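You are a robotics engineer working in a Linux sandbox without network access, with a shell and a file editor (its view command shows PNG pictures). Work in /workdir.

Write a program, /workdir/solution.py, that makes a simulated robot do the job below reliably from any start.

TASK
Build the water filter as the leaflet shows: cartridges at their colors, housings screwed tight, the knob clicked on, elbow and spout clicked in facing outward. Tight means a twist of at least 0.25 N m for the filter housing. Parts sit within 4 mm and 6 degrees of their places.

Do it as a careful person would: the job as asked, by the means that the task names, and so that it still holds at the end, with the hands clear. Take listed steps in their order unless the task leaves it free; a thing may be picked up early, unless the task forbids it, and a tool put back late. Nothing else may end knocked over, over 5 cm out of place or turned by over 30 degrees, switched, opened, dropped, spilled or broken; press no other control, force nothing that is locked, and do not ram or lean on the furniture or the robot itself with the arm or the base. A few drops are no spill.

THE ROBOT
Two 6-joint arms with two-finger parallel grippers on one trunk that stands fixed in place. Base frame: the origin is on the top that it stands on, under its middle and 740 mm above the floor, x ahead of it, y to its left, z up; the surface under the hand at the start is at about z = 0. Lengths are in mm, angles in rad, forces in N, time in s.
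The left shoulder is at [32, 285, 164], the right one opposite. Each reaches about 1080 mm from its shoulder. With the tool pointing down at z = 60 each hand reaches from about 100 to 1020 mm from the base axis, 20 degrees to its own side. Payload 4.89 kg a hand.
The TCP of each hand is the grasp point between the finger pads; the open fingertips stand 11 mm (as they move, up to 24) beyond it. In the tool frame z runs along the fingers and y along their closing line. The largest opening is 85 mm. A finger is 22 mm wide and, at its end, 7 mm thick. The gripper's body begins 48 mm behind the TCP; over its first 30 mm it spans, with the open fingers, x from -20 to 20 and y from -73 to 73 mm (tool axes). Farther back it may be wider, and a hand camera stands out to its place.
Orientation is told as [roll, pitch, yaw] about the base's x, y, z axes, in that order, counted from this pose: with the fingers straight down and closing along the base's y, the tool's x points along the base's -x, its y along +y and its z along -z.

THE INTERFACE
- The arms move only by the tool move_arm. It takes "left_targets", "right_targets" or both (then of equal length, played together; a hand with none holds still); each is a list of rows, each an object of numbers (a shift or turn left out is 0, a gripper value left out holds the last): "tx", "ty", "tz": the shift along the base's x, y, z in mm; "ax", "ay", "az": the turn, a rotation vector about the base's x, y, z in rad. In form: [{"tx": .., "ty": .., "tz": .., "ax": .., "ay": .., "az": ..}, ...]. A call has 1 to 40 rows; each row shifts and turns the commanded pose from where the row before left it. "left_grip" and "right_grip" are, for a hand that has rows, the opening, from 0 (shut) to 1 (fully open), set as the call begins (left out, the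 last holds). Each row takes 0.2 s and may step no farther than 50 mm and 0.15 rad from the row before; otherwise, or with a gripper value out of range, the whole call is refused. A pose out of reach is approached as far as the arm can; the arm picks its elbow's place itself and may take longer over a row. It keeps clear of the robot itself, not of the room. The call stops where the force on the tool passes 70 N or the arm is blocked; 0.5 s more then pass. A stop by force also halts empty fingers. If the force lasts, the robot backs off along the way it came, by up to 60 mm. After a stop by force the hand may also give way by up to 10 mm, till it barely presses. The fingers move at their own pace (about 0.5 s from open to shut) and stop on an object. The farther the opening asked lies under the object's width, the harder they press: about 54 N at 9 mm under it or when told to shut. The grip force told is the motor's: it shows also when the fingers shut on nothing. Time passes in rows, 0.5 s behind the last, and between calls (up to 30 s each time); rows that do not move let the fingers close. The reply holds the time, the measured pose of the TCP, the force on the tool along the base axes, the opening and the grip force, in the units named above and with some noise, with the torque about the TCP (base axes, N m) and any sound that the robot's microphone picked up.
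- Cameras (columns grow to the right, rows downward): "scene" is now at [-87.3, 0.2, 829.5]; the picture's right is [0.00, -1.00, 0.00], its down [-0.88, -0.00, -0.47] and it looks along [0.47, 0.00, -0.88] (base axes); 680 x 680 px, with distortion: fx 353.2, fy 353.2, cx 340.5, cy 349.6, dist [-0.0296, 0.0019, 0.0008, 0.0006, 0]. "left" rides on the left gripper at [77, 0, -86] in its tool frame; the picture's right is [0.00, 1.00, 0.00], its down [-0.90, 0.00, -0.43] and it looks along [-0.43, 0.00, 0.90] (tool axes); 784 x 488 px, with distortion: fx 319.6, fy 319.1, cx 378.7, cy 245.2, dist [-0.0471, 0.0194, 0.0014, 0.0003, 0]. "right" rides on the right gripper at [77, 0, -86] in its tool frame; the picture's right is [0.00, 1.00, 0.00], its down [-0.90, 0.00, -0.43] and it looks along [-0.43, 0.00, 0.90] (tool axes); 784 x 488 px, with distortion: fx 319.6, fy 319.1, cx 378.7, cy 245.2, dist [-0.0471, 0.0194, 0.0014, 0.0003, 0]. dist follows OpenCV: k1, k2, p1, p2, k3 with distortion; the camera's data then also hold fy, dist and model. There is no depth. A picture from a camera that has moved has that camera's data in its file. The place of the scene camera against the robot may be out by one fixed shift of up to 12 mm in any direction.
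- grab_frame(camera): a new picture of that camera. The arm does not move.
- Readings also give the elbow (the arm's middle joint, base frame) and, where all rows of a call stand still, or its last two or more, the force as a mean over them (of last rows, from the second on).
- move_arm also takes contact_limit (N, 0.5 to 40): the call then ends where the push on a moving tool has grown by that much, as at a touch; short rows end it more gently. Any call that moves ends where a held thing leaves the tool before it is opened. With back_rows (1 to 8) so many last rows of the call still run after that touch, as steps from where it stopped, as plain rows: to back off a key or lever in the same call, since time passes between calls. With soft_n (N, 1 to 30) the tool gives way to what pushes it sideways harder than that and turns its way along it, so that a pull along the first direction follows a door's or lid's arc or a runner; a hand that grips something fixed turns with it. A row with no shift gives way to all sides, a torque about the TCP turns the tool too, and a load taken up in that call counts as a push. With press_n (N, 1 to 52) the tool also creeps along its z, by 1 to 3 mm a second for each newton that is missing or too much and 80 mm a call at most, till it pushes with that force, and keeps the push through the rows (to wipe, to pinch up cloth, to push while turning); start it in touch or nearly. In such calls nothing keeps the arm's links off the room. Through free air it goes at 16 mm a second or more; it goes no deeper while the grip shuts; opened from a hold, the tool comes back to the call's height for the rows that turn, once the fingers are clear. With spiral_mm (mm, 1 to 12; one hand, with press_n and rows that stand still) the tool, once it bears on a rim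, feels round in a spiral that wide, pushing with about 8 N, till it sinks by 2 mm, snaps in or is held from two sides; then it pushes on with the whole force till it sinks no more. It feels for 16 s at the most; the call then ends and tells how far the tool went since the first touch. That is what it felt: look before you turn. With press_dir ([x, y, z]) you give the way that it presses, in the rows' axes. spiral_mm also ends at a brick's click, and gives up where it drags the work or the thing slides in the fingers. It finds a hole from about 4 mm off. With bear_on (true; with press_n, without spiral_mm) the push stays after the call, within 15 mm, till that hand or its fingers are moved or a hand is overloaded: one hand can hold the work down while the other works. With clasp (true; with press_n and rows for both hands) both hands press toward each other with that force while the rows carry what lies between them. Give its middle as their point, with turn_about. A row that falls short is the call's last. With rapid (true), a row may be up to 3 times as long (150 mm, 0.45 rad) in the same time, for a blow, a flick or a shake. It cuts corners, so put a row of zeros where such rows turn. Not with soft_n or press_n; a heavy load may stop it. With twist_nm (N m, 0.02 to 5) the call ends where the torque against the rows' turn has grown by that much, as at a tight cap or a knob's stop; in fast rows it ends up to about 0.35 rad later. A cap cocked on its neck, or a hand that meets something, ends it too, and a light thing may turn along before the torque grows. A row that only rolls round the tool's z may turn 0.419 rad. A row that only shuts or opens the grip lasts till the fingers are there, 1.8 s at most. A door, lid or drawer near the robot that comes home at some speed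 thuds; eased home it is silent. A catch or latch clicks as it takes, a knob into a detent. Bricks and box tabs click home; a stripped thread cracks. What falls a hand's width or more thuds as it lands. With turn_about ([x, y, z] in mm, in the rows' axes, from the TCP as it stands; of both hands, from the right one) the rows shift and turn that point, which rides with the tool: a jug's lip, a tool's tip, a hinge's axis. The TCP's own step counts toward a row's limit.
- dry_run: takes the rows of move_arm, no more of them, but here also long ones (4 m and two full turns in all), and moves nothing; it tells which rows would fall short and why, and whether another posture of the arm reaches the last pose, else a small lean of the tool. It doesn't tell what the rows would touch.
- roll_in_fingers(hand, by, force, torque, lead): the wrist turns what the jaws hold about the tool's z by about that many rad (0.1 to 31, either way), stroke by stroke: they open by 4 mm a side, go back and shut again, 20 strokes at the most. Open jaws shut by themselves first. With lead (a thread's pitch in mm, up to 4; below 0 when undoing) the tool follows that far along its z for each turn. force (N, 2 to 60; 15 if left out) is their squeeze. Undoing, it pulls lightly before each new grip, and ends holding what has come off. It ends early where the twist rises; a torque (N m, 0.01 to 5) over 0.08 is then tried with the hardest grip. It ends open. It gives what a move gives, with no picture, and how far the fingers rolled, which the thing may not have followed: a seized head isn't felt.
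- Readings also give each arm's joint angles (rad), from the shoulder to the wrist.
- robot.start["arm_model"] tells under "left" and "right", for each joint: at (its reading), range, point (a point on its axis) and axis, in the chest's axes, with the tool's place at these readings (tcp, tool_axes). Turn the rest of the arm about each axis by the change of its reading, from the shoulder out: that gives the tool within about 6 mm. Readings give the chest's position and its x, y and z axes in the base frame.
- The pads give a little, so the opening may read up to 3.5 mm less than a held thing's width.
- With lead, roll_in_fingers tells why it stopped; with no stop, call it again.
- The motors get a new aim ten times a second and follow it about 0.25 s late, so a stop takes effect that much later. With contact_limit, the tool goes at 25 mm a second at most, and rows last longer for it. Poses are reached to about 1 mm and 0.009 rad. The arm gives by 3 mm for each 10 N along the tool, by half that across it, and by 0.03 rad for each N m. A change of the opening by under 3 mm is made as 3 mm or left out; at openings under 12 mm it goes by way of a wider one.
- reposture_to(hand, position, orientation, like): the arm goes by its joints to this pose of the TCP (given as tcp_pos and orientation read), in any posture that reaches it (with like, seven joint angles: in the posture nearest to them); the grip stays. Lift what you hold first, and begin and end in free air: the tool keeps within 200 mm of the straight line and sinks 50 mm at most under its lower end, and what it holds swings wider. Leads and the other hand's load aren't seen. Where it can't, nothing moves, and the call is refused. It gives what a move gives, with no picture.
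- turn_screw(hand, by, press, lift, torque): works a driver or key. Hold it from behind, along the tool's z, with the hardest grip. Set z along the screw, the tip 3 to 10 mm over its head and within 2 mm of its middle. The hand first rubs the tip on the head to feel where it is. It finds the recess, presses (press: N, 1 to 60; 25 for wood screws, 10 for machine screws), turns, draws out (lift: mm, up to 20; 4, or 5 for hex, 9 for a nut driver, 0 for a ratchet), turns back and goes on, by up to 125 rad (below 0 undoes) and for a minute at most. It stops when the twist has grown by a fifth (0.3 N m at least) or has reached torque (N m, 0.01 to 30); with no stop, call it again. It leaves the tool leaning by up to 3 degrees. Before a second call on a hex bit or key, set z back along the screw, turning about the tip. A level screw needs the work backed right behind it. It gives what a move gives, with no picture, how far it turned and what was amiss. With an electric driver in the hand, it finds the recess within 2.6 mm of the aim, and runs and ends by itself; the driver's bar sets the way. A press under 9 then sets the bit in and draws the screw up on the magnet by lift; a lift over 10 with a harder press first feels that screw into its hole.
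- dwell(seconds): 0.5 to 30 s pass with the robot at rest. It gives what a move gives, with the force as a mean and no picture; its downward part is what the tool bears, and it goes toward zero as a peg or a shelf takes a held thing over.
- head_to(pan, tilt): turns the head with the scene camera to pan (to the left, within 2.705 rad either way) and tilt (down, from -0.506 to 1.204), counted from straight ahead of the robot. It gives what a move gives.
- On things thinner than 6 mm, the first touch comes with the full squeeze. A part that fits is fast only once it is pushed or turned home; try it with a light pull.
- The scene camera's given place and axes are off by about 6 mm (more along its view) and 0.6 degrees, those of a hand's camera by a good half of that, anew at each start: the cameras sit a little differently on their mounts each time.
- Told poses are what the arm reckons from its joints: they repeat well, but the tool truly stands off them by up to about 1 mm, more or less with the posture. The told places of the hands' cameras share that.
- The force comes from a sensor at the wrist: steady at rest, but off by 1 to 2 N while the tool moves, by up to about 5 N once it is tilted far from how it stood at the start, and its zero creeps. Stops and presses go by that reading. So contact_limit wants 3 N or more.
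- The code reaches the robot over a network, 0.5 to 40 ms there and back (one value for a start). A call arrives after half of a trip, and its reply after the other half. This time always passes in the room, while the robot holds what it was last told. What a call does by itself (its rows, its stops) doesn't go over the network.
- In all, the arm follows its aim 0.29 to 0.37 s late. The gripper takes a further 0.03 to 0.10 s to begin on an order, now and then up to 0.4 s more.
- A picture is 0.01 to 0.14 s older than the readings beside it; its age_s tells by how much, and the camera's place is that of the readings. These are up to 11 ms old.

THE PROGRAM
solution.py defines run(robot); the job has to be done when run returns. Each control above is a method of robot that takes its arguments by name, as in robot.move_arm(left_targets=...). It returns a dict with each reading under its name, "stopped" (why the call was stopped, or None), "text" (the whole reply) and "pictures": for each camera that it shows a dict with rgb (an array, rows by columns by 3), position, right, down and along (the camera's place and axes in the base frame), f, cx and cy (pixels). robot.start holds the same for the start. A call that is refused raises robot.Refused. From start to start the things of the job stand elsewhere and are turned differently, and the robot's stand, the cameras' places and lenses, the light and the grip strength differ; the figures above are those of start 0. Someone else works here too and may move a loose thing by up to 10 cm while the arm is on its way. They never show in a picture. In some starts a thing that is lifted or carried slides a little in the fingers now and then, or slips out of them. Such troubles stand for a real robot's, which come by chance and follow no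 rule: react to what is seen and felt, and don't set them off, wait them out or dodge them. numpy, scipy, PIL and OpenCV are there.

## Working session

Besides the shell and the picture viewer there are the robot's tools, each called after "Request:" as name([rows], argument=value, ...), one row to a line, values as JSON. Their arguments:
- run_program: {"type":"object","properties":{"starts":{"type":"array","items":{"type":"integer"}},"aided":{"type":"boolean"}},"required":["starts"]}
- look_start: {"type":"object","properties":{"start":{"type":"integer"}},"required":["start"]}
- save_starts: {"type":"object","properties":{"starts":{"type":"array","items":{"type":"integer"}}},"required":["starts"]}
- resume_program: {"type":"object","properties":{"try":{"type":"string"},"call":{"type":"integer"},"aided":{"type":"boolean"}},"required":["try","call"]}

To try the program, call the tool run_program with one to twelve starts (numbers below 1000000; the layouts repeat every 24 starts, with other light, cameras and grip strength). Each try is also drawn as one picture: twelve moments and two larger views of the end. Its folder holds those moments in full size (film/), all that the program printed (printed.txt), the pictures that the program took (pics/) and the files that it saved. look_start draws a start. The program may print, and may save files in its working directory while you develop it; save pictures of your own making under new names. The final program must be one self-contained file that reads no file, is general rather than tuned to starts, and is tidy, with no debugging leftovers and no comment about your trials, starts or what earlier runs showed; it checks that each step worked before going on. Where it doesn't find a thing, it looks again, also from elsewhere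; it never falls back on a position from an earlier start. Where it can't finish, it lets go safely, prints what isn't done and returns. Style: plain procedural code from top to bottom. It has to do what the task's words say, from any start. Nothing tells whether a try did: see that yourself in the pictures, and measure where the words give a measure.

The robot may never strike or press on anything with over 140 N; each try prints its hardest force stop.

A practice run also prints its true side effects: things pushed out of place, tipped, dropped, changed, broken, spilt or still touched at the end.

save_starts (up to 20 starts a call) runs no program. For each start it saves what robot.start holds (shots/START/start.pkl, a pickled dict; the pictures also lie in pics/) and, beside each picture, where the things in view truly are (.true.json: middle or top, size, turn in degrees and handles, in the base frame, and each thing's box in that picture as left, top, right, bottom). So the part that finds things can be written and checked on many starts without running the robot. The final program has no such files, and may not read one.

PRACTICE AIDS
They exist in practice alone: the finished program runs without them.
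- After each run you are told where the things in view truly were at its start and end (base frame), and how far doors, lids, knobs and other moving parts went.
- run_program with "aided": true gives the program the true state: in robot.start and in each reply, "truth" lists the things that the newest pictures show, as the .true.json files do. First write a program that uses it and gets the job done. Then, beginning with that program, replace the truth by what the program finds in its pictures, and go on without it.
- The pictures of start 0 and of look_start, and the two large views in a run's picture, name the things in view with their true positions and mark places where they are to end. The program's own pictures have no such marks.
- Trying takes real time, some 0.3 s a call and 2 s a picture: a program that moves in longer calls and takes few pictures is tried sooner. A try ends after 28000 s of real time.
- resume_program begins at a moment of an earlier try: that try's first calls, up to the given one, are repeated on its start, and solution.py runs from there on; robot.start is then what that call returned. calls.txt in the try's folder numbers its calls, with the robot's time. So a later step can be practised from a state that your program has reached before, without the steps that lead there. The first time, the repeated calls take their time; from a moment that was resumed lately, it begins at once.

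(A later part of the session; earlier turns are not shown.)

```bash
cd /workdir && sed -n 791,1200p solution.py
```

```text
                tallies.append((np.sum(weights * (np.abs(misses) < 0.8)), len(misses)))
            state = state + np.linalg.solve(stiffness, pull)
            thing["pose"] = axes @ pose(state[:3], state[3:6]) @ inverse(axes) @ first_pose
            for camera, twist in zip(cameras, state[6:].reshape(-1, 6)):
                job["mounts"][camera] = pose(twist[:3], twist[3:])
    return np.array(tallies).T


# ---------------------------------------------------------------- pictures and their colours

# Colours as log(red / green), log(blue / green) and log(green), counted from the table's: middles and spreads.
TABLE_SPREAD = np.array([0.04, 0.06, 0.4])
COLOURS = {"white": ((0.17, 0.10, 0.35), (0.05, 0.06, 0.25)), "grey": ((0.14, 0.16, -0.35), (0.05, 0.06, 0.22)),
           "black": ((0.13, 0.10, -1.2), (0.07, 0.09, 0.3)), "metal": ((0.2, 0.05, 0.0), (0.06, 0.08, 0.6)),
           "paper": ((0.17, 0.10, 0.0), (0.06, 0.08, 0.6)), "blue": ((-0.32, 0.57, -0.4), (0.12, 0.12, 0.5)),
           "clear": ((-0.03, 0.19, -0.38), (0.06, 0.06, 0.4)), "green": ((-0.43, -0.35, -0.3), (0.11, 0.11, 0.5)),
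           "wood": ((0.35, -0.24, -0.1), (0.07, 0.09, 0.5)), "red": ((0.85, -0.08, -0.6), (0.2, 0.12, 0.5))}


def read_picture(job, camera, data):
    """A camera's picture without distortion, with its told pose and the robot as it stood."""
    lens = np.array([[data["f"], 0, data["cx"]], [0, data["fy"], data["cy"]], [0, 0, 1]])
    size = data["rgb"].shape[1::-1]
    maps = cv2.initUndistortRectifyMap(lens, np.asarray(data["dist"], float), None, lens, size, cv2.CV_32FC1)
    rgb = cv2.remap(data["rgb"], *maps, cv2.INTER_CUBIC, borderMode=cv2.BORDER_REPLICATE).astype(np.float32)
    axes = Rotation.from_matrix(np.array([data["right"], data["down"], data["along"]]).T)
    spheres = [MAST[:-6], [(0, 0, 10, 68)]]
    for hand in SIDE:
        arm = arm_spheres(hand, joints_now(job, hand))
        in_hand = np.vstack([PALM[:5], finger_spheres(job["reading"][hand + "_gripper_width"])])
        spheres += [arm[:35], spheres_in(tool_now(job, hand), in_hand)] if hand == camera else [arm]
    picture = dict(camera=camera, told=pose(data["position"], axes.as_rotvec()), focus=np.diag(lens)[:2],
                   centre=lens[:2, 2], smooth=cv2.GaussianBlur(rgb, (0, 0), 0.7), robot=np.vstack(spheres))
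    mask_robot(job, picture)
    rate_colours(job, picture)
    return picture


def covered_by(picture, outlines, margin):
    """The pixels inside outlines, each the hull of points given in the camera's frame."""
    covered = np.zeros(picture["smooth"].shape[:2], np.uint8)
    for points in outlines:
        points = points[points[:, 2] > 20]
        if len(points) > 2:
            cv2.fillConvexPoly(covered, cv2.convexHull(pixels_of(picture, points).round().astype(np.int32)), 1)
    return cv2.dilate(covered, np.ones((2 * margin + 1,) * 2, np.uint8)) > 0


def mask_robot(job, picture):
    """Marks the pixels that the robot leaves free."""
    centres = carried(inverse(camera_pose(job, picture)), picture["robot"][:, :3])
    first = unit(np.cross(centres, (0, 1, 0)))
    angles = circle(12)[:, None]
    around = np.cos(angles) * first[:, None] + np.sin(angles) * np.cross(unit(centres), first)[:, None]
    free = ~covered_by(picture, centres[:, None] + 1.04 * picture["robot"][:, 3, None, None] * around, 3)
    picture["free"] = np.pad(free[3:-3, 3:-3], 3)


def table_grid(low, high, step):
    return np.stack(np.meshgrid(np.arange(low[0], high[0], step), np.arange(low[1], high[1], step), 0.0), -1)[:, :, 0]


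def pixels_at(job, picture, points):
    return pixels_of(picture, carried(inverse(camera_pose(job, picture)), points))


def rate_colours(job, picture):
    """Rates each pixel for each colour, from -100 (it is the table) to 100 (it has that colour)."""
    logs = np.log(picture["smooth"] + 6)
    logs = np.dstack([logs[..., 0] - logs[..., 1], logs[..., 2] - logs[..., 1], logs[..., 1]])
    tint = job["tints"].get(picture["camera"])
    if tint is None:
        pixels = pixels_at(job, picture, table_grid((100, -480), (520, 480), 8).reshape(-1, 3))
        tints = value_at(logs, pixels[value_at(picture["free"], pixels)])[:, :2]
        tint = np.median(tints[tints.sum(axis=1) < np.percentile(tints.sum(axis=1), 55)], axis=0)
    for _ in range(3):
        is_table = picture["free"] & (length(logs[..., :2] - tint) < 0.06)
        tint = (logs[is_table][:, :2].sum(axis=0) + 5000 * tint) / (is_table.sum() + 5000)
    job["tints"].setdefault(picture["camera"], tint)
    usual = (logs[is_table][:, 2].sum() + 4.6) / (is_table.sum() + 1)
    weight, light = (cv2.blur(cv2.blur(np.float32(image), (75, 75)), (75, 75))
                     for image in (is_table, is_table * logs[..., 2]))
    logs -= np.dstack([np.broadcast_to(tint, weight.shape + (2,)), (light + 0.01 * usual) / (weight + 0.01)])

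    def likeness(middle, deviation):
        return np.exp(-0.5 * np.sum(np.square((logs - np.float32(middle)) / np.float32(deviation)), axis=2))

    # Metal mirrors the table, but unevenly.
    table, anything = likeness(0, TABLE_SPREAD), 0.03
    uneven = np.sqrt(np.abs(cv2.blur(logs[..., 2] ** 2, (5, 5)) - cv2.blur(logs[..., 2], (5, 5)) ** 2))
    glint = np.clip((uneven - 2 * np.median(uneven[::4, ::4]) - 0.02) / 0.06, 0, 1) * (logs[..., 2] > -0.3)
    rates = []
    for name, colour in COLOURS.items():
        like = likeness(*colour) + (2 * glint * table if name == "metal" else 0)
        rates.append((100 * (like - table - anything / 2) / (like + table + anything)).astype(np.int8))
    picture["rates"], picture["table"] = np.dstack(rates), table > 0.1


def find_table(job, picture):
    """The corners of the table top, low and high, from its colour in the scene camera's picture."""
    grid = table_grid((100, -1000), (1000, 1000), 5)
    pixels = pixels_at(job, picture, grid)
    green = value_at(picture["table"] & picture["free"], pixels)
    across = grid[green.mean(axis=1) > 0.3, 0, 1]
    along = grid[0, green.mean(axis=0) > 0.2, 0]
    if len(across) < 100 or len(along) < 60:
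        raise RuntimeError("the table is not seen")
    return np.array([0, across.min()]), np.array([along.max(), across.max()])


# ---------------------------------------------------------------- finding things by their colours

def colour_numbers(names):
    return np.array([list(COLOURS).index(name) for name in names])


def open_pixels(job, picture, known):
    """The free pixels that look down on the table and show none of the known things, but maybe what lies on them."""
    camera = inverse(camera_pose(job, picture))
    table = carried(camera, table_grid(job["table"][0] + 20, job["table"][1] - 15, 10).reshape(-1, 3))
    mask = picture["free"] & covered_by(picture, [table], 0)
    for thing in known:
        own = {solid["colour"] for solid in SHAPES[thing["kind"]]}
        for colour in {solid["colour"] for solid in thing["solids"]}:
            solids = [solid for solid in thing["solids"] if solid["colour"] == colour]
            covered = covered_by(picture, [carried(camera @ thing["pose"], corners_of(solid)) for solid in solids], 3)
            # The leaflet is printed in all colours.
            if own != {"paper"}:
                rates = picture["rates"][covered][:, colour_numbers(own | {colour})]
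                covered[covered] = picture["table"][covered] | (rates.max(axis=1) > -30)
            mask &= ~covered
    return mask


def probes_of(solids):
    """Some hundred points on a thing's skin, with their normals and the numbers of their colours."""
    step = min(17.0, np.sqrt(len(skin(solids, 8)[0]) * 64 / (400 if len(solids) > 8 else 150)))
    points, normals, colours = skin(solids, step)
    return points, normals * step ** 2, colour_numbers(colours)


def support(job, views, probes, poses):
    """For each pose: the area that shows the thing's colours less that which does not, and the area seen.

    Each view is a picture with a mask of the pixels that count.
    """
    points, normals, colours = probes
    gain, seen = np.zeros((2, len(poses)))
    for picture, mask in views:
        frames = np.float32(inverse(camera_pose(job, picture)) @ poses)
        shown = carried(frames, points).astype(np.float32)
        facing = -np.sum(normals.astype(np.float32) @ np.swapaxes(frames[:, :3, :3], 1, 2) * unit(shown), axis=2)
        pixels = pixels_of(picture, shown)
        weights = np.maximum(facing, 0) * value_at(mask, pixels) * np.minimum(300 / np.maximum(shown[..., 2], 1), 2)
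        gain += np.sum(weights * value_at(picture["rates"], pixels, colours), axis=1) / 100
        seen += weights.sum(axis=1)
    return gain, seen


def scattered(frame, axes, play, count):
    """Random poses that differ from one by up to about play along and about the axes of a frame."""
    random = np.random.default_rng(3)
    twists = random.normal(size=(count, 6)) * play * random.uniform(0.1, 1.3, (count, 1))
    return axes @ pose(twists[:, :3], twists[:, 3:]) @ inverse(axes) @ frame


def breed(score, thing, poses, play, axes, count):
    """Breeds the pose with the best score from the given ones, by ever smaller changes of about play."""
    random = np.random.default_rng(1)
    for share in 1, 0.7, 0.5, 0.3, 0.2, 0.1:
        poses = poses[np.argsort(-score(poses))[:int(2 + 20 * share)]]
        parents = random.choice(poses, count)
        twists = random.normal(size=(count, 6)) * play * share
        pivots = pose(carried(parents, middle_of(thing["solids"]))[:, 0]) if axes is None else axes
        poses = np.concatenate([poses, pivots @ pose(twists[:, :3], twists[:, 3:]) @ inverse(pivots) @ parents])
    return poses[np.argmax(score(poses))]


def best_pose(job, views, thing, poses, play, axes=None, count=400):
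    """The pose near the given ones that a thing's colours support best."""
    probes = probes_of(thing["solids"])
    return breed(lambda poses: support(job, views, probes, poses)[0], thing, poses, play, axes, count)


def best_outline(job, picture, thing, play, axes, count=8000):
    """The pose, within about play of a thing's own, in which its outline runs best along the picture's edges."""
    across, down = (cv2.Sobel(picture["smooth"], cv2.CV_32F, *order) / 8 for order in ((1, 0), (0, 1)))
    xx, yy, xy = (cv2.GaussianBlur(np.sum(a * b, axis=2), (0, 0), 1.3)
                  for a, b in ((across, across), (down, down), (across, down)))
    # The direction of the edges as a complex number of twice its angle, so that it has no sign.
    grain = (yy - xx + 2j * xy) / (xx + yy + 12) * picture["free"]
    camera = camera_pose(job, picture)
    eye = (inverse(thing["pose"]) @ camera)[:3, 3]
    points, directions = outline(thing["solids"], eye, 6 * length(eye) / picture["focus"][0])
    seen = ~hidden_by([thing], carried(thing["pose"], points), camera[:3, 3])

    def score(poses):
        pixels, further = (pixels_of(picture, carried(inverse(camera) @ poses, (points + ahead * directions)[seen]))
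                           for ahead in (0, 0.1))
        return np.real(value_at(grain, pixels) * (unit(further - pixels) @ (1, 1j)) ** 2).sum(axis=1)

    return breed(score, thing, scattered(thing["pose"], axes, play, count), play / 4, axes, 400)


def on_deck_or_table(spots, known):
    """Points on the table, raised to the deck where the base is."""
    bases = [thing for thing in known if thing["kind"] == "base"]
    return spots + np.outer(gaps_to(bases, np.insert(spots + 15 * UP, 3, 0, axis=1)) < 0, DECK * UP)


def likely_poses(job, views, thing, known):
    """Resting poses in which some point of a thing lies on a spot of its colour."""
    random, count = np.random.default_rng(2), 50000
    points, _, colours = probes_of(thing["solids"])
    ways, anchors = random.choice(RESTING[thing["kind"]], count), random.integers(len(points), size=count)
    ways[:, :2, 3] -= np.einsum("nij,nj->ni", ways[:, :2], np.insert(points[anchors], 3, 1, axis=1))
    spots = on_deck_or_table(np.insert(random.uniform(*job["table"], (count, 2)), 2, 0, axis=1), known)
    tops = spots + np.einsum("nij,nj->ni", ways[:, :3], np.insert(points[anchors], 3, 1, axis=1))
    gain = np.zeros(count)
    for picture, mask in views:
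        pixels = pixels_at(job, picture, tops)
        gain += value_at(mask, pixels) * value_at(picture["rates"], pixels, colours[anchors])
    best = np.argsort(-gain * random.uniform(0.5, 1, count))[:200]
    return np.concatenate([pose(spots[best]) @ spin(angle + random.uniform(0, 0.4, 200)) @ ways[best]
                           for angle in circle(16)])


def quality(job, views, thing):
    """How well a thing's colours show where it is thought to be, from -1 to 1, and the area seen."""
    gain, seen = support(job, views, probes_of(thing["solids"]), thing["pose"][None])
    return gain[0] / (seen[0] + 1), seen[0]


def best_by_edges(job, pictures, choices, known):
    """Fits things in different poses to the edges, and gives the one whose outline meets them best."""
    gains = []
    for thing in choices:
        fit_outline(job, pictures, thing, ANY_WAY if thing["leans"] else ON_TABLE, reaches=(6, 4, 2), others=known)
        met, count = np.sum([fit_outline(job, [picture], dict(thing), ON_TABLE, reaches=(3, 2), others=known)
                             for picture in pictures], axis=(0, 2))
        gains.append(met - (0.38 if thing["leans"] else 0.3) * count)
    return choices[np.argmax(gains)]


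def turned_round(thing):
    pivot = pose(centre_of(thing))
    return dict(thing, pose=pivot @ spin(np.pi) @ inverse(pivot) @ thing["pose"])


def end_for_end(thing):
    middle = pose(middle_of(thing["solids"]))
    return dict(thing, pose=thing["pose"] @ middle @ pitch(np.pi) @ inverse(middle))


def knob_by_its_hole(job, pictures, knob):
    """The knob with its foot at the end that shows a dark hole."""
    spots, votes = np.c_[np.cos(circle(8)), np.sin(circle(8)), np.zeros(8)], []
    for choice in knob, end_for_end(knob):
        votes.append(0.0)
        for picture in pictures:
            eye = (inverse(choice["pose"]) @ camera_pose(job, picture))[:3, 3]
            inner, outer = (pixels_at(job, picture, carried(choice["pose"], radius * spots)) for radius in (1.5, 7.5))
            if unit(eye)[2] < -0.3 and value_at(picture["free"], outer).all():
                rim, middle = value_at(picture["smooth"], outer), value_at(picture["smooth"], inner)
                contrast = np.log(np.median(rim) / (middle.mean() + 1))
                votes[-1] -= (contrast - 0.2) * unit(eye)[2] / length(eye) ** 2
    return end_for_end(knob) if votes[1] > votes[0] else knob


def best_of_look_alikes(job, pictures, thing, known):
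    """Tells a thing's pose from those that look much the same: the other way round, or off by a cartridge's band."""
    choices = [thing]
    if thing["kind"] == "knob":
        return knob_by_its_hole(job, pictures, thing)
    if thing["kind"] in ("base", "housing"):
        choices.append(end_for_end(thing) if thing["leans"] else turned_round(thing))
    elif thing["kind"] in CARTRIDGES and abs(thing["pose"][2, 2]) < 0.7:
        choices += [dict(thing, pose=backed(thing["pose"], shift)) for shift in (-6.5, 6.5)]
    return best_by_edges(job, pictures, choices, known) if choices[1:] else thing


def ways_to_rest(job, views, thing, play, known):
    """The thing in each way that it could rest about where it is."""
    body = middle_of([max(thing["solids"], key=lambda solid: np.prod(solid["high"] - solid["low"]))])
    spot = on_deck_or_table(carried(thing["pose"], body) * (1, 1, 0), known)[0]
    choices = []
    for level, way in itertools.product({0, spot[2]}, RESTING[thing["kind"]]):
        poses = pose((*spot[:2], level)) @ spin(circle(36)) @ shifted(way, carried(way, body)[0] * (-1, -1, 0))
        choices.append(dict(thing, pose=best_pose(job, views, thing, poses, play, count=150), leans=level > 0))
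    return choices


def stands_for(job, kind, known):
    """Where the foot of a part may stand other than on the table: in the holder or at a free site on the base."""
    feet = [other["pose"] @ pose(hole) for other in known for hole in HOLES
            if (kind, other["kind"]) == ("spout", "holder")]
    return feet + [job["base"]["pose"] @ pose(site + (SEATS[kind][2] + 2,))
                   for next_kind, site in open_steps(job)[:1] if next_kind == kind]


def leaning(job, views, thing):
    """The thing in the pose of any tilt and height, near its own, that its colours support best."""
    poses = scattered(thing["pose"], pose(centre_of(thing)), LEANING_PLAY, 3000)
    return dict(thing, pose=best_pose(job, views, thing, poses, LEANING_PLAY / 4), leans=True)


def heights_of(thing):
    """The least, the mean and the greatest height of a thing's skin."""
    heights = carried(thing["pose"], skin(thing["solids"], 4)[0])[:, 2]
    return np.array([heights.min(), heights.mean(), heights.max()])


def best_views(job, views, thing, count):
    return sorted(views, key=lambda view: -quality(job, [view], thing)[1])[:count]


def find_thing(job, pictures, thing, known):
    """Searches the table for a thing like this, beside the known ones. None if there is none."""
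    views = [(picture, open_pixels(job, picture, known)) for picture in pictures]
    kind, probes = thing["kind"], probes_of(thing["solids"])
    play = np.array([0.08, 0.08, 0, 0, 0, 0]) * length(np.subtract(*bounds(thing["solids"]))) + (0, 0, 0, 0, 0, 0.15)
    poses = [*likely_poses(job, views, thing, known), *(other["pose"] for other in things_like(job, kind))]
    thing = dict(thing, pose=best_pose(job, views, thing, np.array(poses), play))
    choices = ways_to_rest(job, views, thing, play / 2, known)
    for foot in stands_for(job, kind, known):
        choices.append(dict(thing, pose=best_pose(job, views, thing, foot @ spin(circle(72)), play / 10, count=100)))
    gains = support(job, views, probes, np.array([choice["pose"] for choice in choices]))[0]
    if gains.max() <= 0:
        return None
    views = best_views(job, views, choices[np.argmax(gains)], 5)
    choices = [choices[i] for i in np.argsort(-gains) if gains[i] > 0.7 * gains.max()]

    # Colours tell the ways of resting apart only roughly, so edges decide. A part may also lean on something.
    pictures = [picture for picture, _ in views]
    thing = best_by_edges(job, pictures, choices, known)
    if kind in GRIPS and len(pictures) > 2:
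        choices = [thing, dict(thing, leans=True)] + [leaning(job, views, choice) for choice in choices[:2]]
        best = best_by_edges(job, pictures, choices, known)
        if np.abs(heights_of(best) - heights_of(thing)).max() > 3.5:
            thing = best
    thing = best_of_look_alikes(job, pictures, thing, known)
    fairest = sorted(views, key=lambda view: -np.prod(quality(job, [view], thing)))[:3]
    return thing if quality(job, fairest, thing)[0] > 0.1 else None


# ---------------------------------------------------------------- looking round

# The loose things, the most striking ones first.
LOOSE = ["holder", "rest"] + 3 * ["housing"] + CARTRIDGES[::-1] + 3 * ["ring"] + ["elbow", "knob", "spout"]
# Where things may stand that have not been found yet.
UNSEEN = new_thing("unseen", solids=[block("", (160, -700, 0), (800, 700, 120)),
                                     block("", (380, -700, 0), (800, 700, 175))])
# For the left hand: points on the table to look at, with the hand's heading; the right hand mirrors them.
SURVEY_VIEWS = [((240, 410), 1.57), ((500, 420), 0.4), ((420, 170), 0.0)]
SECOND_VIEWS = [((300, 540), 0.8), ((620, 380), -0.8), ((330, 270), -1.6), ((230, 30), 0.8)]
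CALIBRATION_VIEWS = [(175, -2.2), (260, -0.8), (175, 0.8), (260, 2.2)]
BASE_PLAY = np.array([3, 3, 0.3, 0.001, 0.001, 0.02])
HELD_PLAY = np.array([0.3, 0.3, 1, 0.004, 0.004, 0.1])
SLID_PLAY = np.array([8, 0.4, 10, 0.004, 0.004, 0.004])
PIVOTED_PLAY = np.array([8, 0.4, 10, 0.004, 0.15, 0.004])
SEAT_PLAY = np.array([0.7, 0.7, 2, 0.02, 0.02, 0.2])
FLAT_PLAY = np.array([1, 1, 0.5, 0.005, 0.005, 0.01])
ASKEW_PLAY = np.array([3, 3, 5, 0.25, 0.25, 0])


def take_picture(job, camera):
    return read_picture(job, camera, job["robot"].grab_frame(camera=camera)["pictures"][camera])


def look_down_at(job, hand, point, distance, yaw):
    """A list with one picture of a point, from about this far and with about this heading; empty if there is no way."""
    tools, costs = [], []
    leans = [(0, 0)] + list(itertools.product((0.25, 0.5), circle(8)))
    for (lean, way), turn, farther in itertools.product(leans, (0, -0.5, 0.5, -1, 1, -2, 2), (0, 60)):
        tilted = pose(point, lean * np.array([np.cos(way), np.sin(way), 0]))
        tools.append(backed(tilted @ spin(yaw + turn) @ DOWN, distance + farther))
        costs.append(2 * lean + abs(turn) + farther / 100)
    rooms = room(job, hand, joints_for(hand, np.array(tools)), job["opening"][hand])
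    best = np.argmin(np.array(costs) + 10 * (rooms < 15) + 10 * (rooms < 5))
    if rooms[best] < 5:
        return []
    try:
        travel(job, hand, tools[best])
    except NoWay:
        return []
    return [take_picture(job, hand)]


def look_over_table(job, views):
    """Pictures of the table from both hands. Each survey looks from other sides."""
    pictures, middle = [], np.mean(job["table"], axis=0)[1]
    for hand in job["working hand"], OTHER[job["working hand"]]:
        for (x, y), yaw in views:
            point = x, middle + SIDE[hand] * y, 0
            pictures += look_down_at(job, hand, point, 230, SIDE[hand] * (yaw - 0.9 * job["surveys"]))
    return pictures


def look_closely(job, thing):
    """Pictures of a thing from three sides."""
    middle = centre_of(thing)
    return [picture for yaw in wrapped(circle(3) + 0.8 * job["surveys"])
            for picture in look_down_at(job, "left" if middle[1] > 0 else "right", middle, 170, yaw)]


def calibrate(job, scene):
    """Learns from pictures of the base how the cameras sit on their mounts. Gives the pictures."""
    base, pictures = job["base"], []
    for hand in job["working hand"], OTHER[job["working hand"]]:
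        for distance, yaw in CALIBRATION_VIEWS:
```

```bash
cd /workdir && sed -n 1201,1460p solution.py
```

```text
            pictures += look_down_at(job, hand, base["pose"][:3, 3] + DECK * UP, distance, SIDE[hand] * yaw)
    views = [(picture, open_pixels(job, picture, [])) for picture in pictures]
    base["pose"] = best_pose(job, views, base, base["pose"][None], np.array([10, 10, 0, 0, 0, 0.03]))
    job["mounts"] = {camera: pose() for camera in job["mounts"]}
    met, count = fit_outline(job, pictures, base, ON_TABLE, cameras=list(SIDE), reaches=(14, 10, 8, 6, 4, 3, 2, 2))
    if len(pictures) < 6 or np.sum(met < 0.25 * count) > 1:
        raise RuntimeError("the pictures of the base disagree")
    fit_outline(job, [scene], base, ON_TABLE / 1e4, cameras=["scene"], reaches=(10, 8, 5, 3, 2, 2))
    job["calibrated"] = True
    return pictures


def with_prop(things):
    return things + [new_thing("prop", thing["pose"] @ inverse(RESTING["leaflet"][0]))
                     for thing in things if thing["kind"] == "leaflet"]


def still_there(job, pictures, thing, others):
    """Whether the pictures show a thing where it was. If so, it is measured anew."""
    views = best_views(job, [(picture, open_pixels(job, picture, others)) for picture in pictures], thing, 4)
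    fitted = dict(thing)
    edges = edge_share(job, [picture for picture, _ in views], fitted, ON_TABLE, others)
    colours = quality(job, views, fitted)[0]
    if edges < 0.2 or edges + max(colours, 0) < 0.55:
        return False
    thing.update(fitted)
    return True


def knocked_cartridges(job, pictures):
    """Gives the cartridges that no longer stand upright on their pegs, and takes them off the list of parts."""
    knocked = []
    for part in job["parts"]:
        kind, site = step_of(part)
        if kind in CARTRIDGES and ("housing", site) in open_steps(job):
            thing, without = new_thing(kind, job["base"]["pose"] @ part[1]), besides(job["parts"], part)
            views = best_views(job, [(picture, picture["free"]) for picture in pictures], thing, 4)
            shown, others = [picture for picture, _ in views], with_parts(job, without)["things"]
            share = edge_share(job, shown, dict(thing), SEAT_PLAY, others, thing["pose"])
            if share < 0.42:
                askew = best_pose(job, views, thing, thing["pose"][None], ASKEW_PLAY, thing["pose"])
                thing.update(pose=askew, leans=True)
                fit_outline(job, shown, thing, ANY_WAY, reaches=(6, 4, 2, 2), others=others)
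                set_parts(job, without)
                knocked.append(thing)
    return knocked


def find_all(job, pictures, before):
    """Finds the leaflet, the base and all that is not on it, first where it was before. Gives the missing kinds."""
    for picture in pictures:
        mask_robot(job, picture)
    known = [thing for thing in before if still_there(job, pictures, thing, with_prop(besides(before, thing)))]
    missing, kinds = [], ["leaflet", "base"] + LOOSE
    for kind in [kind for kind, _ in job["parts"]] + [thing["kind"] for thing in known]:
        kinds.remove(kind)
    for kind in kinds:
        wanted = job["base"] if kind == "base" else new_thing(kind)
        thing = find_thing(job, pictures, wanted, with_prop(known))
        if thing is None:
            missing.append(kind)
        else:
            wanted.update(thing)
            known.append(wanted)
    job["things"] = with_prop(known)
    return missing


def set_walls(job, scene):
    """Measures the table; there may be walls close behind it and beside it."""
    job["table"] = low, high = find_table(job, scene)
    job["walls"] = [new_thing("walls", solids=[block("", (high[0] + 20, -2000, -100), (2000, 2000, 2000)),
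                                               block("", (-500, high[1] + 90, -100), (2000, 2000, 2000)),
                                               block("", (-500, -2000, -100), (2000, low[1] - 90, 2000))])]


def survey(job):
    """Finds the things: roughly with the scene camera, then with the hands' cameras, and closely what lies anew."""
    before = [thing for thing in job["things"] if job["calibrated"] and thing["kind"] in ["leaflet", "base"] + LOOSE
              and not thing["handled"]]
    job["things"] = besides(job["things"], UNSEEN) + [UNSEEN]
    for hand in sorted(SIDE, key=lambda hand: -SIDE[hand] * tool_now(job, hand)[1, 3]):
        park(job, hand)
    pictures = [take_picture(job, "scene")]
    set_walls(job, pictures[0])
    missing = find_all(job, pictures, before)
    for views in SURVEY_VIEWS, SECOND_VIEWS:
        job["things"].append(UNSEEN)
        pictures += look_over_table(job, views)
        if not job["calibrated"] and "base" not in missing:
            pictures += calibrate(job, pictures[0])
            set_walls(job, pictures[0])
            before = [job["base"]]
        missing = find_all(job, pictures, before)
        knocked = [] if "base" in missing else knocked_cartridges(job, pictures)
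        if knocked:
            before += knocked
            missing = find_all(job, pictures, before)
        strays = [thing for thing in job["things"] if thing["kind"] in GRIPS and not among(thing, before)
                  and (job["surveys"] or thing["leans"])]
        if strays:
            job["things"].append(UNSEEN)
            pictures += [picture for thing in strays[:4] for picture in look_closely(job, thing)]
            missing = find_all(job, pictures, before)
        if job["calibrated"] and not missing:
            break
    job["surveys"] += 1
    if set(missing) - {"holder", "rest"} or not job["calibrated"]:
        raise RuntimeError("not found: " + ", ".join(missing))


def set_parts(job, parts):
    """Notes which parts are on the base, as pairs of a kind and a pose in the base's frame."""
    job["parts"] = parts
    job["base"]["solids"] = SHAPES["base"] + [solid for kind, seat in parts for solid in moved(SHAPES[kind], seat)]


def step_of(part):
    kind, seat = part
    return kind, tuple(seat[:2, 3])


def open_steps(job):
    """The steps whose parts are not on the base."""
    return [step for step in STEPS if step not in map(step_of, job["parts"])]


def add_part(job, thing, site):
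    """Notes that a thing has been put at a site on the base."""
    _, highest, lowest = SEATS[thing["kind"]]
    found = inverse(job["base"]["pose"]) @ thing["pose"]
    height = lowest if thing["kind"] == "ring" else np.clip(found[2, 3], lowest, highest)
    set_parts(job, job["parts"] + [(thing["kind"], pose(site + (height,), (0, 0, heading(found[:3, 0]))))])
    job["things"] = besides(job["things"], thing)


def with_parts(job, parts, gone=()):
    """A copy of the job in which these parts are on the base and some loose things are gone."""
    base = dict(job["base"])
    others = [thing for thing in job["things"] if not among(thing, (job["base"], *gone))]
    copy = dict(job, base=base, things=others + [base])
    set_parts(copy, parts)
    return copy


def look(job, hand, wide=False):
    """A hand's picture; if wide or needed, the scene camera's too. Keeps track of the base, which may be moved."""
    pictures = [take_picture(job, camera) for camera in (hand, "scene")[:1 + wide]]
    base, held = job["base"], job["held"][hand]
    others = besides(job["things"], base)
    if held is not None:
        held["pose"] = tool_now(job, hand) @ held["in hand"]
        others.append(held)
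    fitted = dict(base, pose=levelled(base["pose"], 0))
    met, count = fit_outline(job, pictures, fitted, BASE_PLAY, reaches=(6, 4, 2, 2), others=others).sum(axis=1)
    if not wide and (met < 0.43 * count or count < 200):
        return look(job, hand, wide=True)
    if count < 60:
        return pictures
    if met < 0.43 * count:
        found = find_thing(job, pictures, base, others)
        fitted = best_by_edges(job, pictures, [fitted, found or fitted], others)
        if edge_share(job, pictures, fitted, BASE_PLAY, others) < 0.3:
            raise RuntimeError("the base is not where it was")
    base["pose"] = fitted["pose"]
    return pictures


def edge_share(job, pictures, thing, play, others, axes=None):
    """Fits a thing to the pictures, and tells what share of its outline then lies on edges."""
    met, count = fit_outline(job, pictures, thing, play, axes, reaches=(6, 4, 2, 2), others=others).sum(axis=1)
    return met / (count + 5)


def locate(job, pictures, thing):
    """Measures a loose thing closely, and makes sure that nothing else has left its place."""
    for other in job["things"]:
        if other["kind"] not in LOOSE:
            continue
        others = besides(job["things"], other)
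        views = [(picture, open_pixels(job, picture, others)) for picture in pictures]
        if other is thing:
            near = best_pose(job, views, thing, thing["pose"][None], np.array([5, 5, 0, 0, 0, 0.08]), count=150)
            best = best_by_edges(job, pictures, [dict(thing), dict(thing, pose=near)], others)
            thing.update(best_of_look_alikes(job, pictures, best, others))
        colours, seen = quality(job, views, other)
        if other is thing or colours * seen < -0.2 * seen - 100:
            edges = edge_share(job, pictures, dict(other), ON_TABLE, others)
            if edges + max(colours, 0) < 0.4:
                raise RuntimeError("the %s is not where it was" % other["kind"])


def mask_hand_only(job, hand, picture):
    """For a look at what is close to a hand: the rest of the robot lies behind that, and hides nothing."""
    picture["robot"] = picture["robot"][length(picture["robot"][:, :3] - tool_now(job, hand)[:3, 3]) < 100]
    mask_robot(job, picture)


def locate_in_hand(job, hand, picture):
    """Measures how a part lies in the fingers, where it may have slid."""
    held, tool = job["held"][hand], tool_now(job, hand)
    mask_hand_only(job, hand, picture)
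    pads = backed(tool, -PAD_DEPTH)
    choices = [dict(held)]
    for play in SLID_PLAY, PIVOTED_PLAY:
        choices.append(dict(held, pose=best_outline(job, picture, held, play, pads)))
        fit_outline(job, [picture], choices[-1], play / 4, pads, reaches=(4, 3), others=job["things"])
    middle = pose(middle_of(held["solids"]) * UP)
    shares = [edge_share(job, [picture], choice, HELD_PLAY, job["things"], choice["pose"] @ middle)
              for choice in choices]
    best = np.argmax(np.subtract(shares, (0, 0.05, 0.12)))
    held["pose"] = choices[best]["pose"]
    held["in hand"] = inverse(tool) @ held["pose"]


def newest_part(job):
    kind, seat = job["parts"][-1]
    return new_thing(kind, job["base"]["pose"] @ seat)


def reseat(job, seat):
    set_parts(job, job["parts"][:-1] + [(job["parts"][-1][0], seat)])


def inspect(job, hand):
    """Measures the newest part on the base, notes its heading and gives its pose in the base's frame."""
    pictures = look(job, hand)
    mask_hand_only(job, hand, pictures[0])
    part, (kind, seat) = newest_part(job), job["parts"][-1]
    others, axes = with_parts(job, job["parts"][:-1])["things"], part["pose"]
    choices = [(part, FLAT_PLAY if kind == "ring" else SEAT_PLAY)]
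    if kind in FACING:
        choices.append((dict(part, pose=best_outline(job, pictures[0], part, SEAT_PLAY, axes, 1000)), SEAT_PLAY))
    for height in (8, 20) if kind == "ring" else ():
        views = [(picture, picture["free"]) for picture in pictures]
        askew = best_pose(job, views, part, raised(axes, height)[None], ASKEW_PLAY)
        choices.append((dict(part, pose=askew), ANY_WAY))
    shares = [edge_share(job, pictures, choice, play, others, axes) for choice, play in choices]
    # A ring looks much the same when it is tilted the other way, but it cannot reach into the deck.
    shares = [share * (heights_of(choice)[0] > DECK - 6) for share, (choice, _) in zip(shares, choices)]
    if max(shares) < 0.25:
        set_parts(job, job["parts"][:-1])
        raise RuntimeError("the %s is not on the base" % kind)
    found = inverse(job["base"]["pose"]) @ choices[np.argmax(shares)][0]["pose"]
    reseat(job, pose(seat[:3, 3], (0, 0, heading(found[:3, 0]))))
    return found


# ---------------------------------------------------------------- choosing how to take a part and where to put it

def new_hold(point, width, leans=(0,), turns=None, tilt=0.0, cost=0.0, gap=18.0, squeeze=11.0, wall=0.0):
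    """A way to hold a part: the point of it between the pads, and its width there.

    The tool leans from the part's axis (tilted for a piece that lies across it) and stands round it by
    the given angles, by any if there are none. The fingers open by the gap and shut by the squeeze.
    With wall, their very tips pinch a wall that is so far from the point.
    """
    return dict(frame=pose(point) @ pitch(tilt), width=width, leans=leans, turns=turns, cost=cost,
                opening=width + gap, shut=max(width - squeeze, 0), wall=wall)
```

```bash
cd /workdir && cp solution.py final_b.py && md5sum solution.py && grep -nE "log\(|watch\(|truth|open\(|pickle|import " solution.py
```

```text
dafcfed3fc3599c1c484c9c805308a74  solution.py
7:import itertools
9:import cv2
10:import numpy as np
11:from scipy.sparse.csgraph import dijkstra
12:from scipy.spatial.transform import Rotation
801:# Colours as log(red / green), log(blue / green) and log(green), counted from the table's: middles and spreads.
859:    logs = np.log(picture["smooth"] + 6)
1055:                contrast = np.log(np.median(rim) / (middle.mean() + 1))
```

Request:
run_program(starts=[500,501,502,503,504,505,506,507])

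```text
start 500: the program ran to its end; ended at 1491 s after 656 calls; force stops 0; side effects: none; picture: runs/060_start500/film.png
truly, at the start (base frame, mm): water filter base middle [304.0, 62.0, 33.0], turned 150.0 degrees; seal ring middle [146.0, -129.0, 15.0], turned -87.0 degrees; white filter cartridge middle [267.0, 253.0, 45.0], turned 73.0 degrees; seal ring middle [151.0, -214.0, 15.0], turned -87.0 degrees; black filter cartridge middle [235.0, 464.0, 45.0], turned 70.0 degrees; seal ring middle [155.0, -298.0, 15.0], turned -87.0 degrees; green filter cartridge middle [210.0, 334.0, 45.0], turned -4.0 degrees; filter housing middle [374.0, 397.0, 28.0], turned 161.0 degrees; filter housing middle [411.0, 494.0, 28.0], turned -12.0 degrees; filter housing middle [446.0, 299.0, 28.0], turned -6.0 degrees; inlet elbow middle [318.0, -210.0, 9.0], turned -116.0 degrees; flow knob middle [321.0, -128.0, 11.0], turned -137.0 degrees; filter spout middle [579.0, -244.0, 10.0], turned 38.0 degrees; water filter leaflet middle [641.0, 90.0, 133.0], turned -90.0 degrees; spout holder middle [447.0, -245.0, 11.0], turned -90.0 degrees
truly, at the end (base frame, mm): water filter base middle [303.0, 64.0, 33.0], turned 150.0 degrees; white filter cartridge middle [389.0, 13.0, 95.0], turned -71.0 degrees; black filter cartridge middle [311.0, 59.0, 95.0], turned 67.0 degrees; green filter cartridge middle [233.0, 104.0, 95.0], turned 124.0 degrees; filter housing middle [234.0, 104.0, 92.0], turned 40.0 degrees; filter housing middle [389.0, 14.0, 92.0], turned 70.0 degrees; filter housing middle [311.0, 59.0, 92.0], turned 64.0 degrees; inlet elbow middle [451.0, -22.0, 55.0], turned 152.0 degrees; flow knob middle [184.0, 163.0, 41.0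], turned 62.0 degrees; filter spout middle [135.0, 134.0, 113.0], turned 150.0 degrees
Trouble: the left arm was stopped on its way.
The filter is built.

start 501: the program ran to its end; ended at 1346 s after 599 calls; force stops 0; side effects: none; picture: runs/060_start501/film.png
truly, at the start (base frame, mm): water filter base middle [287.0, -140.0, 33.0], turned -13.0 degrees; seal ring middle [244.0, -311.0, 15.0], turned -92.0 degrees; white filter cartridge middle [212.0, 85.0, 45.0], turned -28.0 degrees; seal ring middle [241.0, -395.0, 15.0], turned -92.0 degrees; black filter cartridge middle [254.0, 398.0, 45.0], turned 167.0 degrees; seal ring middle [238.0, -479.0, 15.0], turned -92.0 degrees; green filter cartridge middle [120.0, 179.0, 45.0], turned -76.0 degrees; filter housing middle [369.0, 64.0, 28.0], turned -92.0 degrees; filter housing middle [274.0, 249.0, 28.0], turned 82.0 degrees; filter housing middle [412.0, 212.0, 28.0], turned 20.0 degrees; inlet elbow middle [428.0, -294.0, 9.0], turned 72.0 degrees; flow knob middle [306.0, -276.0, 11.0], turned 88.0 degrees; filter spout middle [444.0, -447.0, 10.0], turned -16.0 degrees; water filter leaflet middle [643.0, -104.0, 133.0], turned -88.0 degrees; spout holder middle [483.0, -433.0, 11.0], turned -71.0 degrees; seal rest middle [241.0, -395.0, 6.0], turned -92.0 degrees
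truly, at the end (base frame, mm): water filter base middle [287.0, -140.0, 33.0], turned -13.0 degrees; white filter cartridge middle [190.0, -117.0, 95.0], turned -170.0 degrees; seal ring middle [277.0, -139.0, 32.0], turned 64.0 degrees; black filter cartridge middle [278.0, -138.0, 95.0], turned 146.0 degrees; seal ring middle [365.0, -158.0, 32.0], turned 95.0 degrees; green filter cartridge middle [366.0, -158.0, 95.0], turned -67.0 degrees; filter housing middle [277.0, -138.0, 92.0], turned 9.0 degrees; filter housing middle [365.0, -158.0, 92.0], turned 69.0 degrees; filter housing middle [190.0, -118.0, 92.0], turned -152.0 degrees; inlet elbow middle [120.0, -102.0, 55.0], turned -12.0 degrees; flow knob middle [430.0, -199.0, 41.0], turned -12.0 degrees; filter spout middle [468.0, -157.0, 113.0], turned -13.0 degrees
The filter is built.

start 502: the program ran to its end; ended at 1387 s after 610 calls; force stops 0; side effects: none; picture: runs/060_start502/film.png
truly, at the start (base frame, mm): water filter base middle [324.0, -10.0, 33.0], turned 46.0 degrees; seal ring middle [159.0, -276.0, 15.0], turned -53.0 degrees; white filter cartridge middle [260.0, 237.0, 45.0], turned -76.0 degrees; seal ring middle [210.0, -343.0, 15.0], turned -53.0 degrees; seal ring middle [261.0, -410.0, 15.0], turned -53.0 degrees; green filter cartridge middle [244.0, 366.0, 45.0], turned 137.0 degrees; filter housing middle [417.0, 247.0, 28.0], turned 121.0 degrees; filter housing middle [457.0, 423.0, 28.0], turned -135.0 degrees; filter housing middle [551.0, 265.0, 28.0], turned -110.0 degrees; inlet elbow middle [555.0, -309.0, 9.0], turned -102.0 degrees; flow knob middle [437.0, -253.0, 11.0], turned 163.0 degrees; filter spout middle [622.0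, -389.0, 10.0], turned 117.0 degrees; water filter leaflet middle [618.0, -34.0, 133.0], turned -92.0 degrees; spout holder middle [450.0, -344.0, 11.0], turned -97.0 degrees
truly, at the end (base frame, mm): water filter base middle [322.0, -11.0, 33.0], turned 46.0 degrees; white filter cartridge middle [253.0, -83.0, 95.0], turned -163.0 degrees; black filter cartridge middle [315.0, -18.0, 95.0], turned 130.0 degrees; green filter cartridge middle [378.0, 47.0, 95.0], turned -51.0 degrees; filter housing middle [315.0, -18.0, 92.0], turned 72.0 degrees; filter housing middle [253.0, -83.0, 92.0], turned -95.0 degrees; filter housing middle [378.0, 47.0, 92.0], turned 41.0 degrees; inlet elbow middle [203.0, -134.0, 55.0], turned 46.0 degrees; flow knob middle [446.0, 81.0, 41.0], turned -116.0 degrees; filter spout middle [430.0, 135.0, 113.0], turned 45.0 degrees
The filter is built.

start 503: the program ran to its end; ended at 1560 s after 643 calls; force stops 0; side effects: none; picture: runs/060_start503/film.png
truly, at the start (base frame, mm): water filter base middle [280.0, 44.0, 33.0], turned 145.0 degrees; seal ring middle [249.0, -190.0, 15.0], turned -88.0 degrees; white filter cartridge middle [244.0, 251.0, 45.0], turned -92.0 degrees; seal ring middle [252.0, -274.0, 15.0], turned -88.0 degrees; seal ring middle [255.0, -358.0, 15.0], turned -88.0 degrees; green filter cartridge middle [201.0, 362.0, 45.0], turned 53.0 degrees; filter housing middle [389.0, 326.0, 28.0], turned 128.0 degrees; filter housing middle [361.0, 482.0, 28.0], turned 16.0 degrees; filter housing middle [498.0, 496.0, 28.0], turned -4.0 degrees; inlet elbow middle [530.0, -181.0, 9.0], turned 100.0 degrees; flow knob middle [313.0, -197.0, 11.0], turned 61.0 degrees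; filter spout middle [456.0, -380.0, 10.0], turned 36.0 degrees; water filter leaflet middle [603.0, 91.0, 133.0], turned -84.0 degrees; spout holder middle [447.0, -245.0, 11.0], turned -90.0 degrees
truly, at the end (base frame, mm): water filter base middle [282.0, 51.0, 33.0], turned 142.0 degrees; white filter cartridge middle [361.0, -11.0, 95.0], turned -128.0 degrees; black filter cartridge middle [289.0, 45.0, 95.0], turned -38.0 degrees; green filter cartridge middle [219.0, 100.0, 95.0], turned -163.0 degrees; filter housing middle [219.0, 100.0, 92.0], turned 47.0 degrees; filter housing middle [290.0, 45.0, 92.0], turned 92.0 degrees; filter housing middle [361.0, -11.0, 92.0], turned 46.0 degrees; inlet elbow middle [417.0, -54.0, 55.0], turned 141.0 degrees; flow knob middle [178.0, 164.0, 41.0], turned -112.0 degrees; filter spout middle [125.0, 142.0, 113.0], turned 142.0 degrees
Trouble: there is no room to put down the spout.
The filter is built.

start 504: the program ran to its end; ended at 1825 s after 758 calls; force stops 0; side effects: none; picture: runs/060_start504/film.png
truly, at the start (base frame, mm): water filter base middle [177.0, -10.0, 33.0], turned 89.0 degrees; seal ring middle [281.0, -266.0, 15.0], turned -80.0 degrees; white filter cartridge middle [358.0, 122.0, 45.0], turned 51.0 degrees; seal ring middle [296.0, -349.0, 15.0], turned -80.0 degrees; black filter cartridge middle [404.0, 474.0, 45.0], turned -133.0 degrees; seal ring middle [311.0, -432.0, 15.0], turned -80.0 degrees; green filter cartridge middle [172.0, 278.0, 45.0], turned 60.0 degrees; filter housing middle [364.0, 257.0, 28.0], turned 39.0 degrees; filter housing middle [272.0, 393.0, 28.0], turned 173.0 degrees; filter housing middle [604.0, 307.0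, 28.0], turned -35.0 degrees; inlet elbow middle [431.0, -217.0, 9.0], turned -32.0 degrees; flow knob middle [354.0, -124.0, 11.0], turned -126.0 degrees; filter spout middle [533.0, -439.0, 10.0], turned -20.0 degrees; water filter leaflet middle [594.0, 10.0, 133.0], turned -87.0 degrees; spout holder middle [457.0, -389.0, 11.0], turned -79.0 degrees; seal rest middle [296.0, -349.0, 6.0], turned -80.0 degrees
truly, at the end (base frame, mm): water filter base middle [176.0, -9.0, 33.0], turned 89.0 degrees; white filter cartridge middle [175.0, -109.0, 95.0], turned -159.0 degrees; black filter cartridge middle [177.0, -19.0, 95.0], turned 33.0 degrees; seal ring middle [214.0, -84.0, 33.0], turned -42.0 degrees; green filter cartridge middle [179.0, 71.0, 95.0], turned -77.0 degrees; filter housing middle [176.0, -19.0, 92.0], turned -86.0 degrees; filter housing middle [178.0, 71.0, 92.0], turned -1.0 degrees; filter housing middle [174.0, -109.0, 92.0], turned 72.0 degrees; inlet elbow middle [172.0, -180.0, 55.0], turned 88.0 degrees; flow knob middle [206.0, 142.0, 41.0], turned 131.0 degrees; filter spout middle [157.0, 171.0, 113.0], turned 88.0 degrees
Trouble: the right arm was stopped on its way.
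Trouble: the housing is not where it was.
The filter is built.

start 505: the program ran to its end; ended at 1380 s after 599 calls; force stops 0; side effects: none; picture: runs/060_start505/film.png
truly, at the start (base frame, mm): water filter base middle [225.0, -66.0, 33.0], turned -51.0 degrees; seal ring middle [380.0, -346.0, 15.0], turned -103.0 degrees; white filter cartridge middle [252.0, 150.0, 45.0], turned 98.0 degrees; seal ring middle [361.0, -429.0, 15.0], turned -103.0 degrees; black filter cartridge middle [272.0, 388.0, 45.0], turned 56.0 degrees; green filter cartridge middle [180.0, 257.0, 45.0], turned 106.0 degrees; filter housing middle [348.0, 190.0, 28.0], turned 34.0 degrees; filter housing middle [265.0, 307.0, 57.0], turned -88.0 degrees; filter housing middle [475.0, 202.0, 28.0], turned 163.0 degrees; inlet elbow middle [520.0, -333.0, 9.0], turned -36.0 degrees; flow knob middle [421.0, -146.0, 11.0], turned -156.0 degrees; filter spout middle [508.0, -489.0, 10.0], turned 28.0 degrees; water filter leaflet middle [616.0, -99.0, 133.0], turned -88.0 degrees; spout holder middle [488.0, -405.0, 11.0], turned -59.0 degrees; seal rest middle [361.0, -429.0, 6.0], turned -103.0 degrees
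truly, at the end (base frame, mm): water filter base middle [224.0, -66.0, 33.0], turned -51.0 degrees; white filter cartridge middle [161.0, 11.0, 95.0], turned -132.0 degrees; black filter cartridge middle [218.0, -59.0, 95.0], turned -32.0 degrees; green filter cartridge middle [275.0, -128.0, 95.0], turned -38.0 degrees; filter housing middle [274.0, -128.0, 92.0], turned -27.0 degrees; filter housing middle [161.0, 12.0, 92.0], turned -119.0 degrees; filter housing middle [218.0, -58.0, 92.0], turned -40.0 degrees; inlet elbow middle [117.0, 67.0, 55.0], turned -52.0 degrees; flow knob middle [299.0, -201.0, 41.0], turned -157.0 degrees; filter spout middle [356.0, -191.0, 113.0], turned -51.0 degrees
The filter is built.

start 506: the program ran to its end; ended at 1387 s after 604 calls; force stops 0; side effects: none; picture: runs/060_start506/film.png
truly, at the start (base frame, mm): water filter base middle [316.0, 82.0, 33.0], turned -48.0 degrees; seal ring middle [178.0, -195.0, 15.0], turned -67.0 degrees; seal ring middle [211.0, -273.0, 15.0], turned -67.0 degrees; seal ring middle [244.0, -350.0, 15.0], turned -67.0 degrees; green filter cartridge middle [297.0, 487.0, 45.0], turned 95.0 degrees; filter housing middle [344.0, 357.0, 57.0], turned -63.0 degrees; filter housing middle [476.0, 509.0, 28.0], turned 177.0 degrees; filter housing middle [479.0, 339.0, 28.0], turned -11.0 degrees; inlet elbow middle [430.0, -142.0, 9.0], turned 87.0 degrees; flow knob middle [341.0, -228.0, 11.0], turned 8.0 degrees; filter spout middle [432.0, -405.0, 10.0], turned -46.0 degrees; spout holder middle [447.0, -245.0, 11.0], turned -90.0 degrees; water filter leaflet middle [627.0, 50.0, 133.0], turned -94.0 degrees; seal rest middle [211.0, -273.0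, 6.0], turned -67.0 degrees
truly, at the end (base frame, mm): water filter base middle [315.0, 81.0, 33.0], turned -48.0 degrees; seal ring middle [249.0, 154.0, 32.0], turned 150.0 degrees; white filter cartridge middle [249.0, 155.0, 95.0], turned 66.0 degrees; black filter cartridge middle [309.0, 87.0, 95.0], turned -111.0 degrees; green filter cartridge middle [368.0, 20.0, 95.0], turned -178.0 degrees; filter housing middle [249.0, 155.0, 92.0], turned -24.0 degrees; filter housing middle [309.0, 88.0, 92.0], turned 31.0 degrees; filter housing middle [369.0, 21.0, 92.0], turned 32.0 degrees; inlet elbow middle [201.0, 208.0, 55.0], turned -49.0 degrees; flow knob middle [397.0, -50.0, 41.0], turned -66.0 degrees; filter spout middle [453.0, -38.0, 113.0], turned -50.0 degrees
The filter is built.

start 507: the program ran to its end; ended at 1425 s after 644 calls; force stops 0; side effects: none; picture: runs/060_start507/film.png
truly, at the start (base frame, mm): water filter base middle [310.0, -39.0, 33.0], turned -13.0 degrees; seal ring middle [255.0, -232.0, 15.0], turned -109.0 degrees; white filter cartridge middle [350.0, 123.0, 45.0], turned 75.0 degrees; seal ring middle [227.0, -312.0, 15.0], turned -109.0 degrees; black filter cartridge middle [192.0, 443.0, 45.0], turned -20.0 degrees; seal ring middle [199.0, -391.0, 15.0], turned -109.0 degrees; green filter cartridge middle [249.0, 273.0, 45.0], turned 140.0 degrees; filter housing middle [446.0, 92.0, 28.0], turned -64.0 degrees; filter housing middle [488.0, 393.0, 28.0], turned 79.0 degrees; filter housing middle [374.0, 264.0, 28.0], turned -54.0 degrees; inlet elbow middle [391.0, -194.0, 9.0], turned 168.0 degrees; flow knob middle [330.0, -304.0, 11.0], turned -8.0 degrees; filter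 spout middle [396.0, -334.0, 10.0], turned 4.0 degrees; water filter leaflet middle [627.0, -35.0, 133.0], turned -89.0 degrees; spout holder middle [432.0, -288.0, 11.0], turned -70.0 degrees; seal rest middle [227.0, -312.0, 6.0], turned -109.0 degrees
truly, at the end (base frame, mm): water filter base middle [308.0, -37.0, 33.0], turned -13.0 degrees; seal ring middle [210.0, -14.0, 32.0], turned -52.0 degrees; white filter cartridge middle [210.0, -14.0, 95.0], turned 169.0 degrees; seal ring middle [298.0, -35.0, 32.0], turned 69.0 degrees; black filter cartridge middle [299.0, -35.0, 95.0], turned -179.0 degrees; seal ring middle [387.0, -55.0, 32.0], turned -164.0 degrees; green filter cartridge middle [386.0, -55.0, 95.0], turned -173.0 degrees; filter housing middle [386.0, -55.0, 92.0], turned 177.0 degrees; filter housing middle [211.0, -14.0, 92.0], turned -130.0 degrees; filter housing middle [298.0, -35.0, 92.0], turned -94.0 degrees; inlet elbow middle [142.0, 2.0, 55.0], turned -13.0 degrees; flow knob middle [450.0, -97.0, 41.0], turned 90.0 degrees; filter spout middle [489.0, -54.0, 113.0], turned -13.0 degrees
Trouble: the right arm was stopped on its way.
The filter is built.
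```

```bash
cd /workdir; md5sum solution.py; ls runs/060_start504 | head; ls runs/060_start504/pics | wc -l; cat dev/pv.py; grep -nE "left the tool|stopped|thud" runs/060_start504/calls.txt | head -20; sed -n 1,5p runs/060_start504/calls.txt | cut -c1-250
```

```text
dafcfed3fc3599c1c484c9c805308a74  solution.py
calls.txt
film
film.png
pics
printed.txt
solution.py
324
import sys,os,glob,cv2,numpy as np
# usage: pv.py cols scale RUN:call ...   pictures of a clean run by call number
ims=[]
for a in sys.argv[3:]:
    r,c=a.split(':');d=glob.glob('/workdir/runs/*start'+r)[-1]
    g=[l.split()[0] for l in open(d+'/calls.txt') if 'grab_frame' in l]
    names=sorted((int(n.split('_')[0]),n) for n in os.listdir(d+'/pics') if n.endswith('.png') and not n.startswith('000'))
    im=cv2.imread(d+'/pics/'+names[g.index(c)][1])
    if im.shape[0]==680: im=cv2.resize(im[250:530,115:565],(784,488),interpolation=cv2.INTER_CUBIC)
    im=cv2.resize(np.clip(im*1.3,0,255).astype(np.uint8),None,fx=float(sys.argv[2]),fy=float(sys.argv[2]),interpolation=cv2.INTER_AREA)
    cv2.putText(im,a,(5,18),0,0.55,(0,255,255),1);ims.append(im)
cols=int(sys.argv[1])
while len(ims)%cols: ims.append(np.zeros_like(ims[0]))
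cv2.imwrite('/workdir/view/a.png',np.vstack([np.hstack(ims[i:i+cols]) for i in range(0,len(ims),cols)]))
1 4.5 s move_arm
2 9.2 s move_arm
3 9.2 s grab_frame
4 18.4 s move_arm
5 18.5 s grab_frame
```

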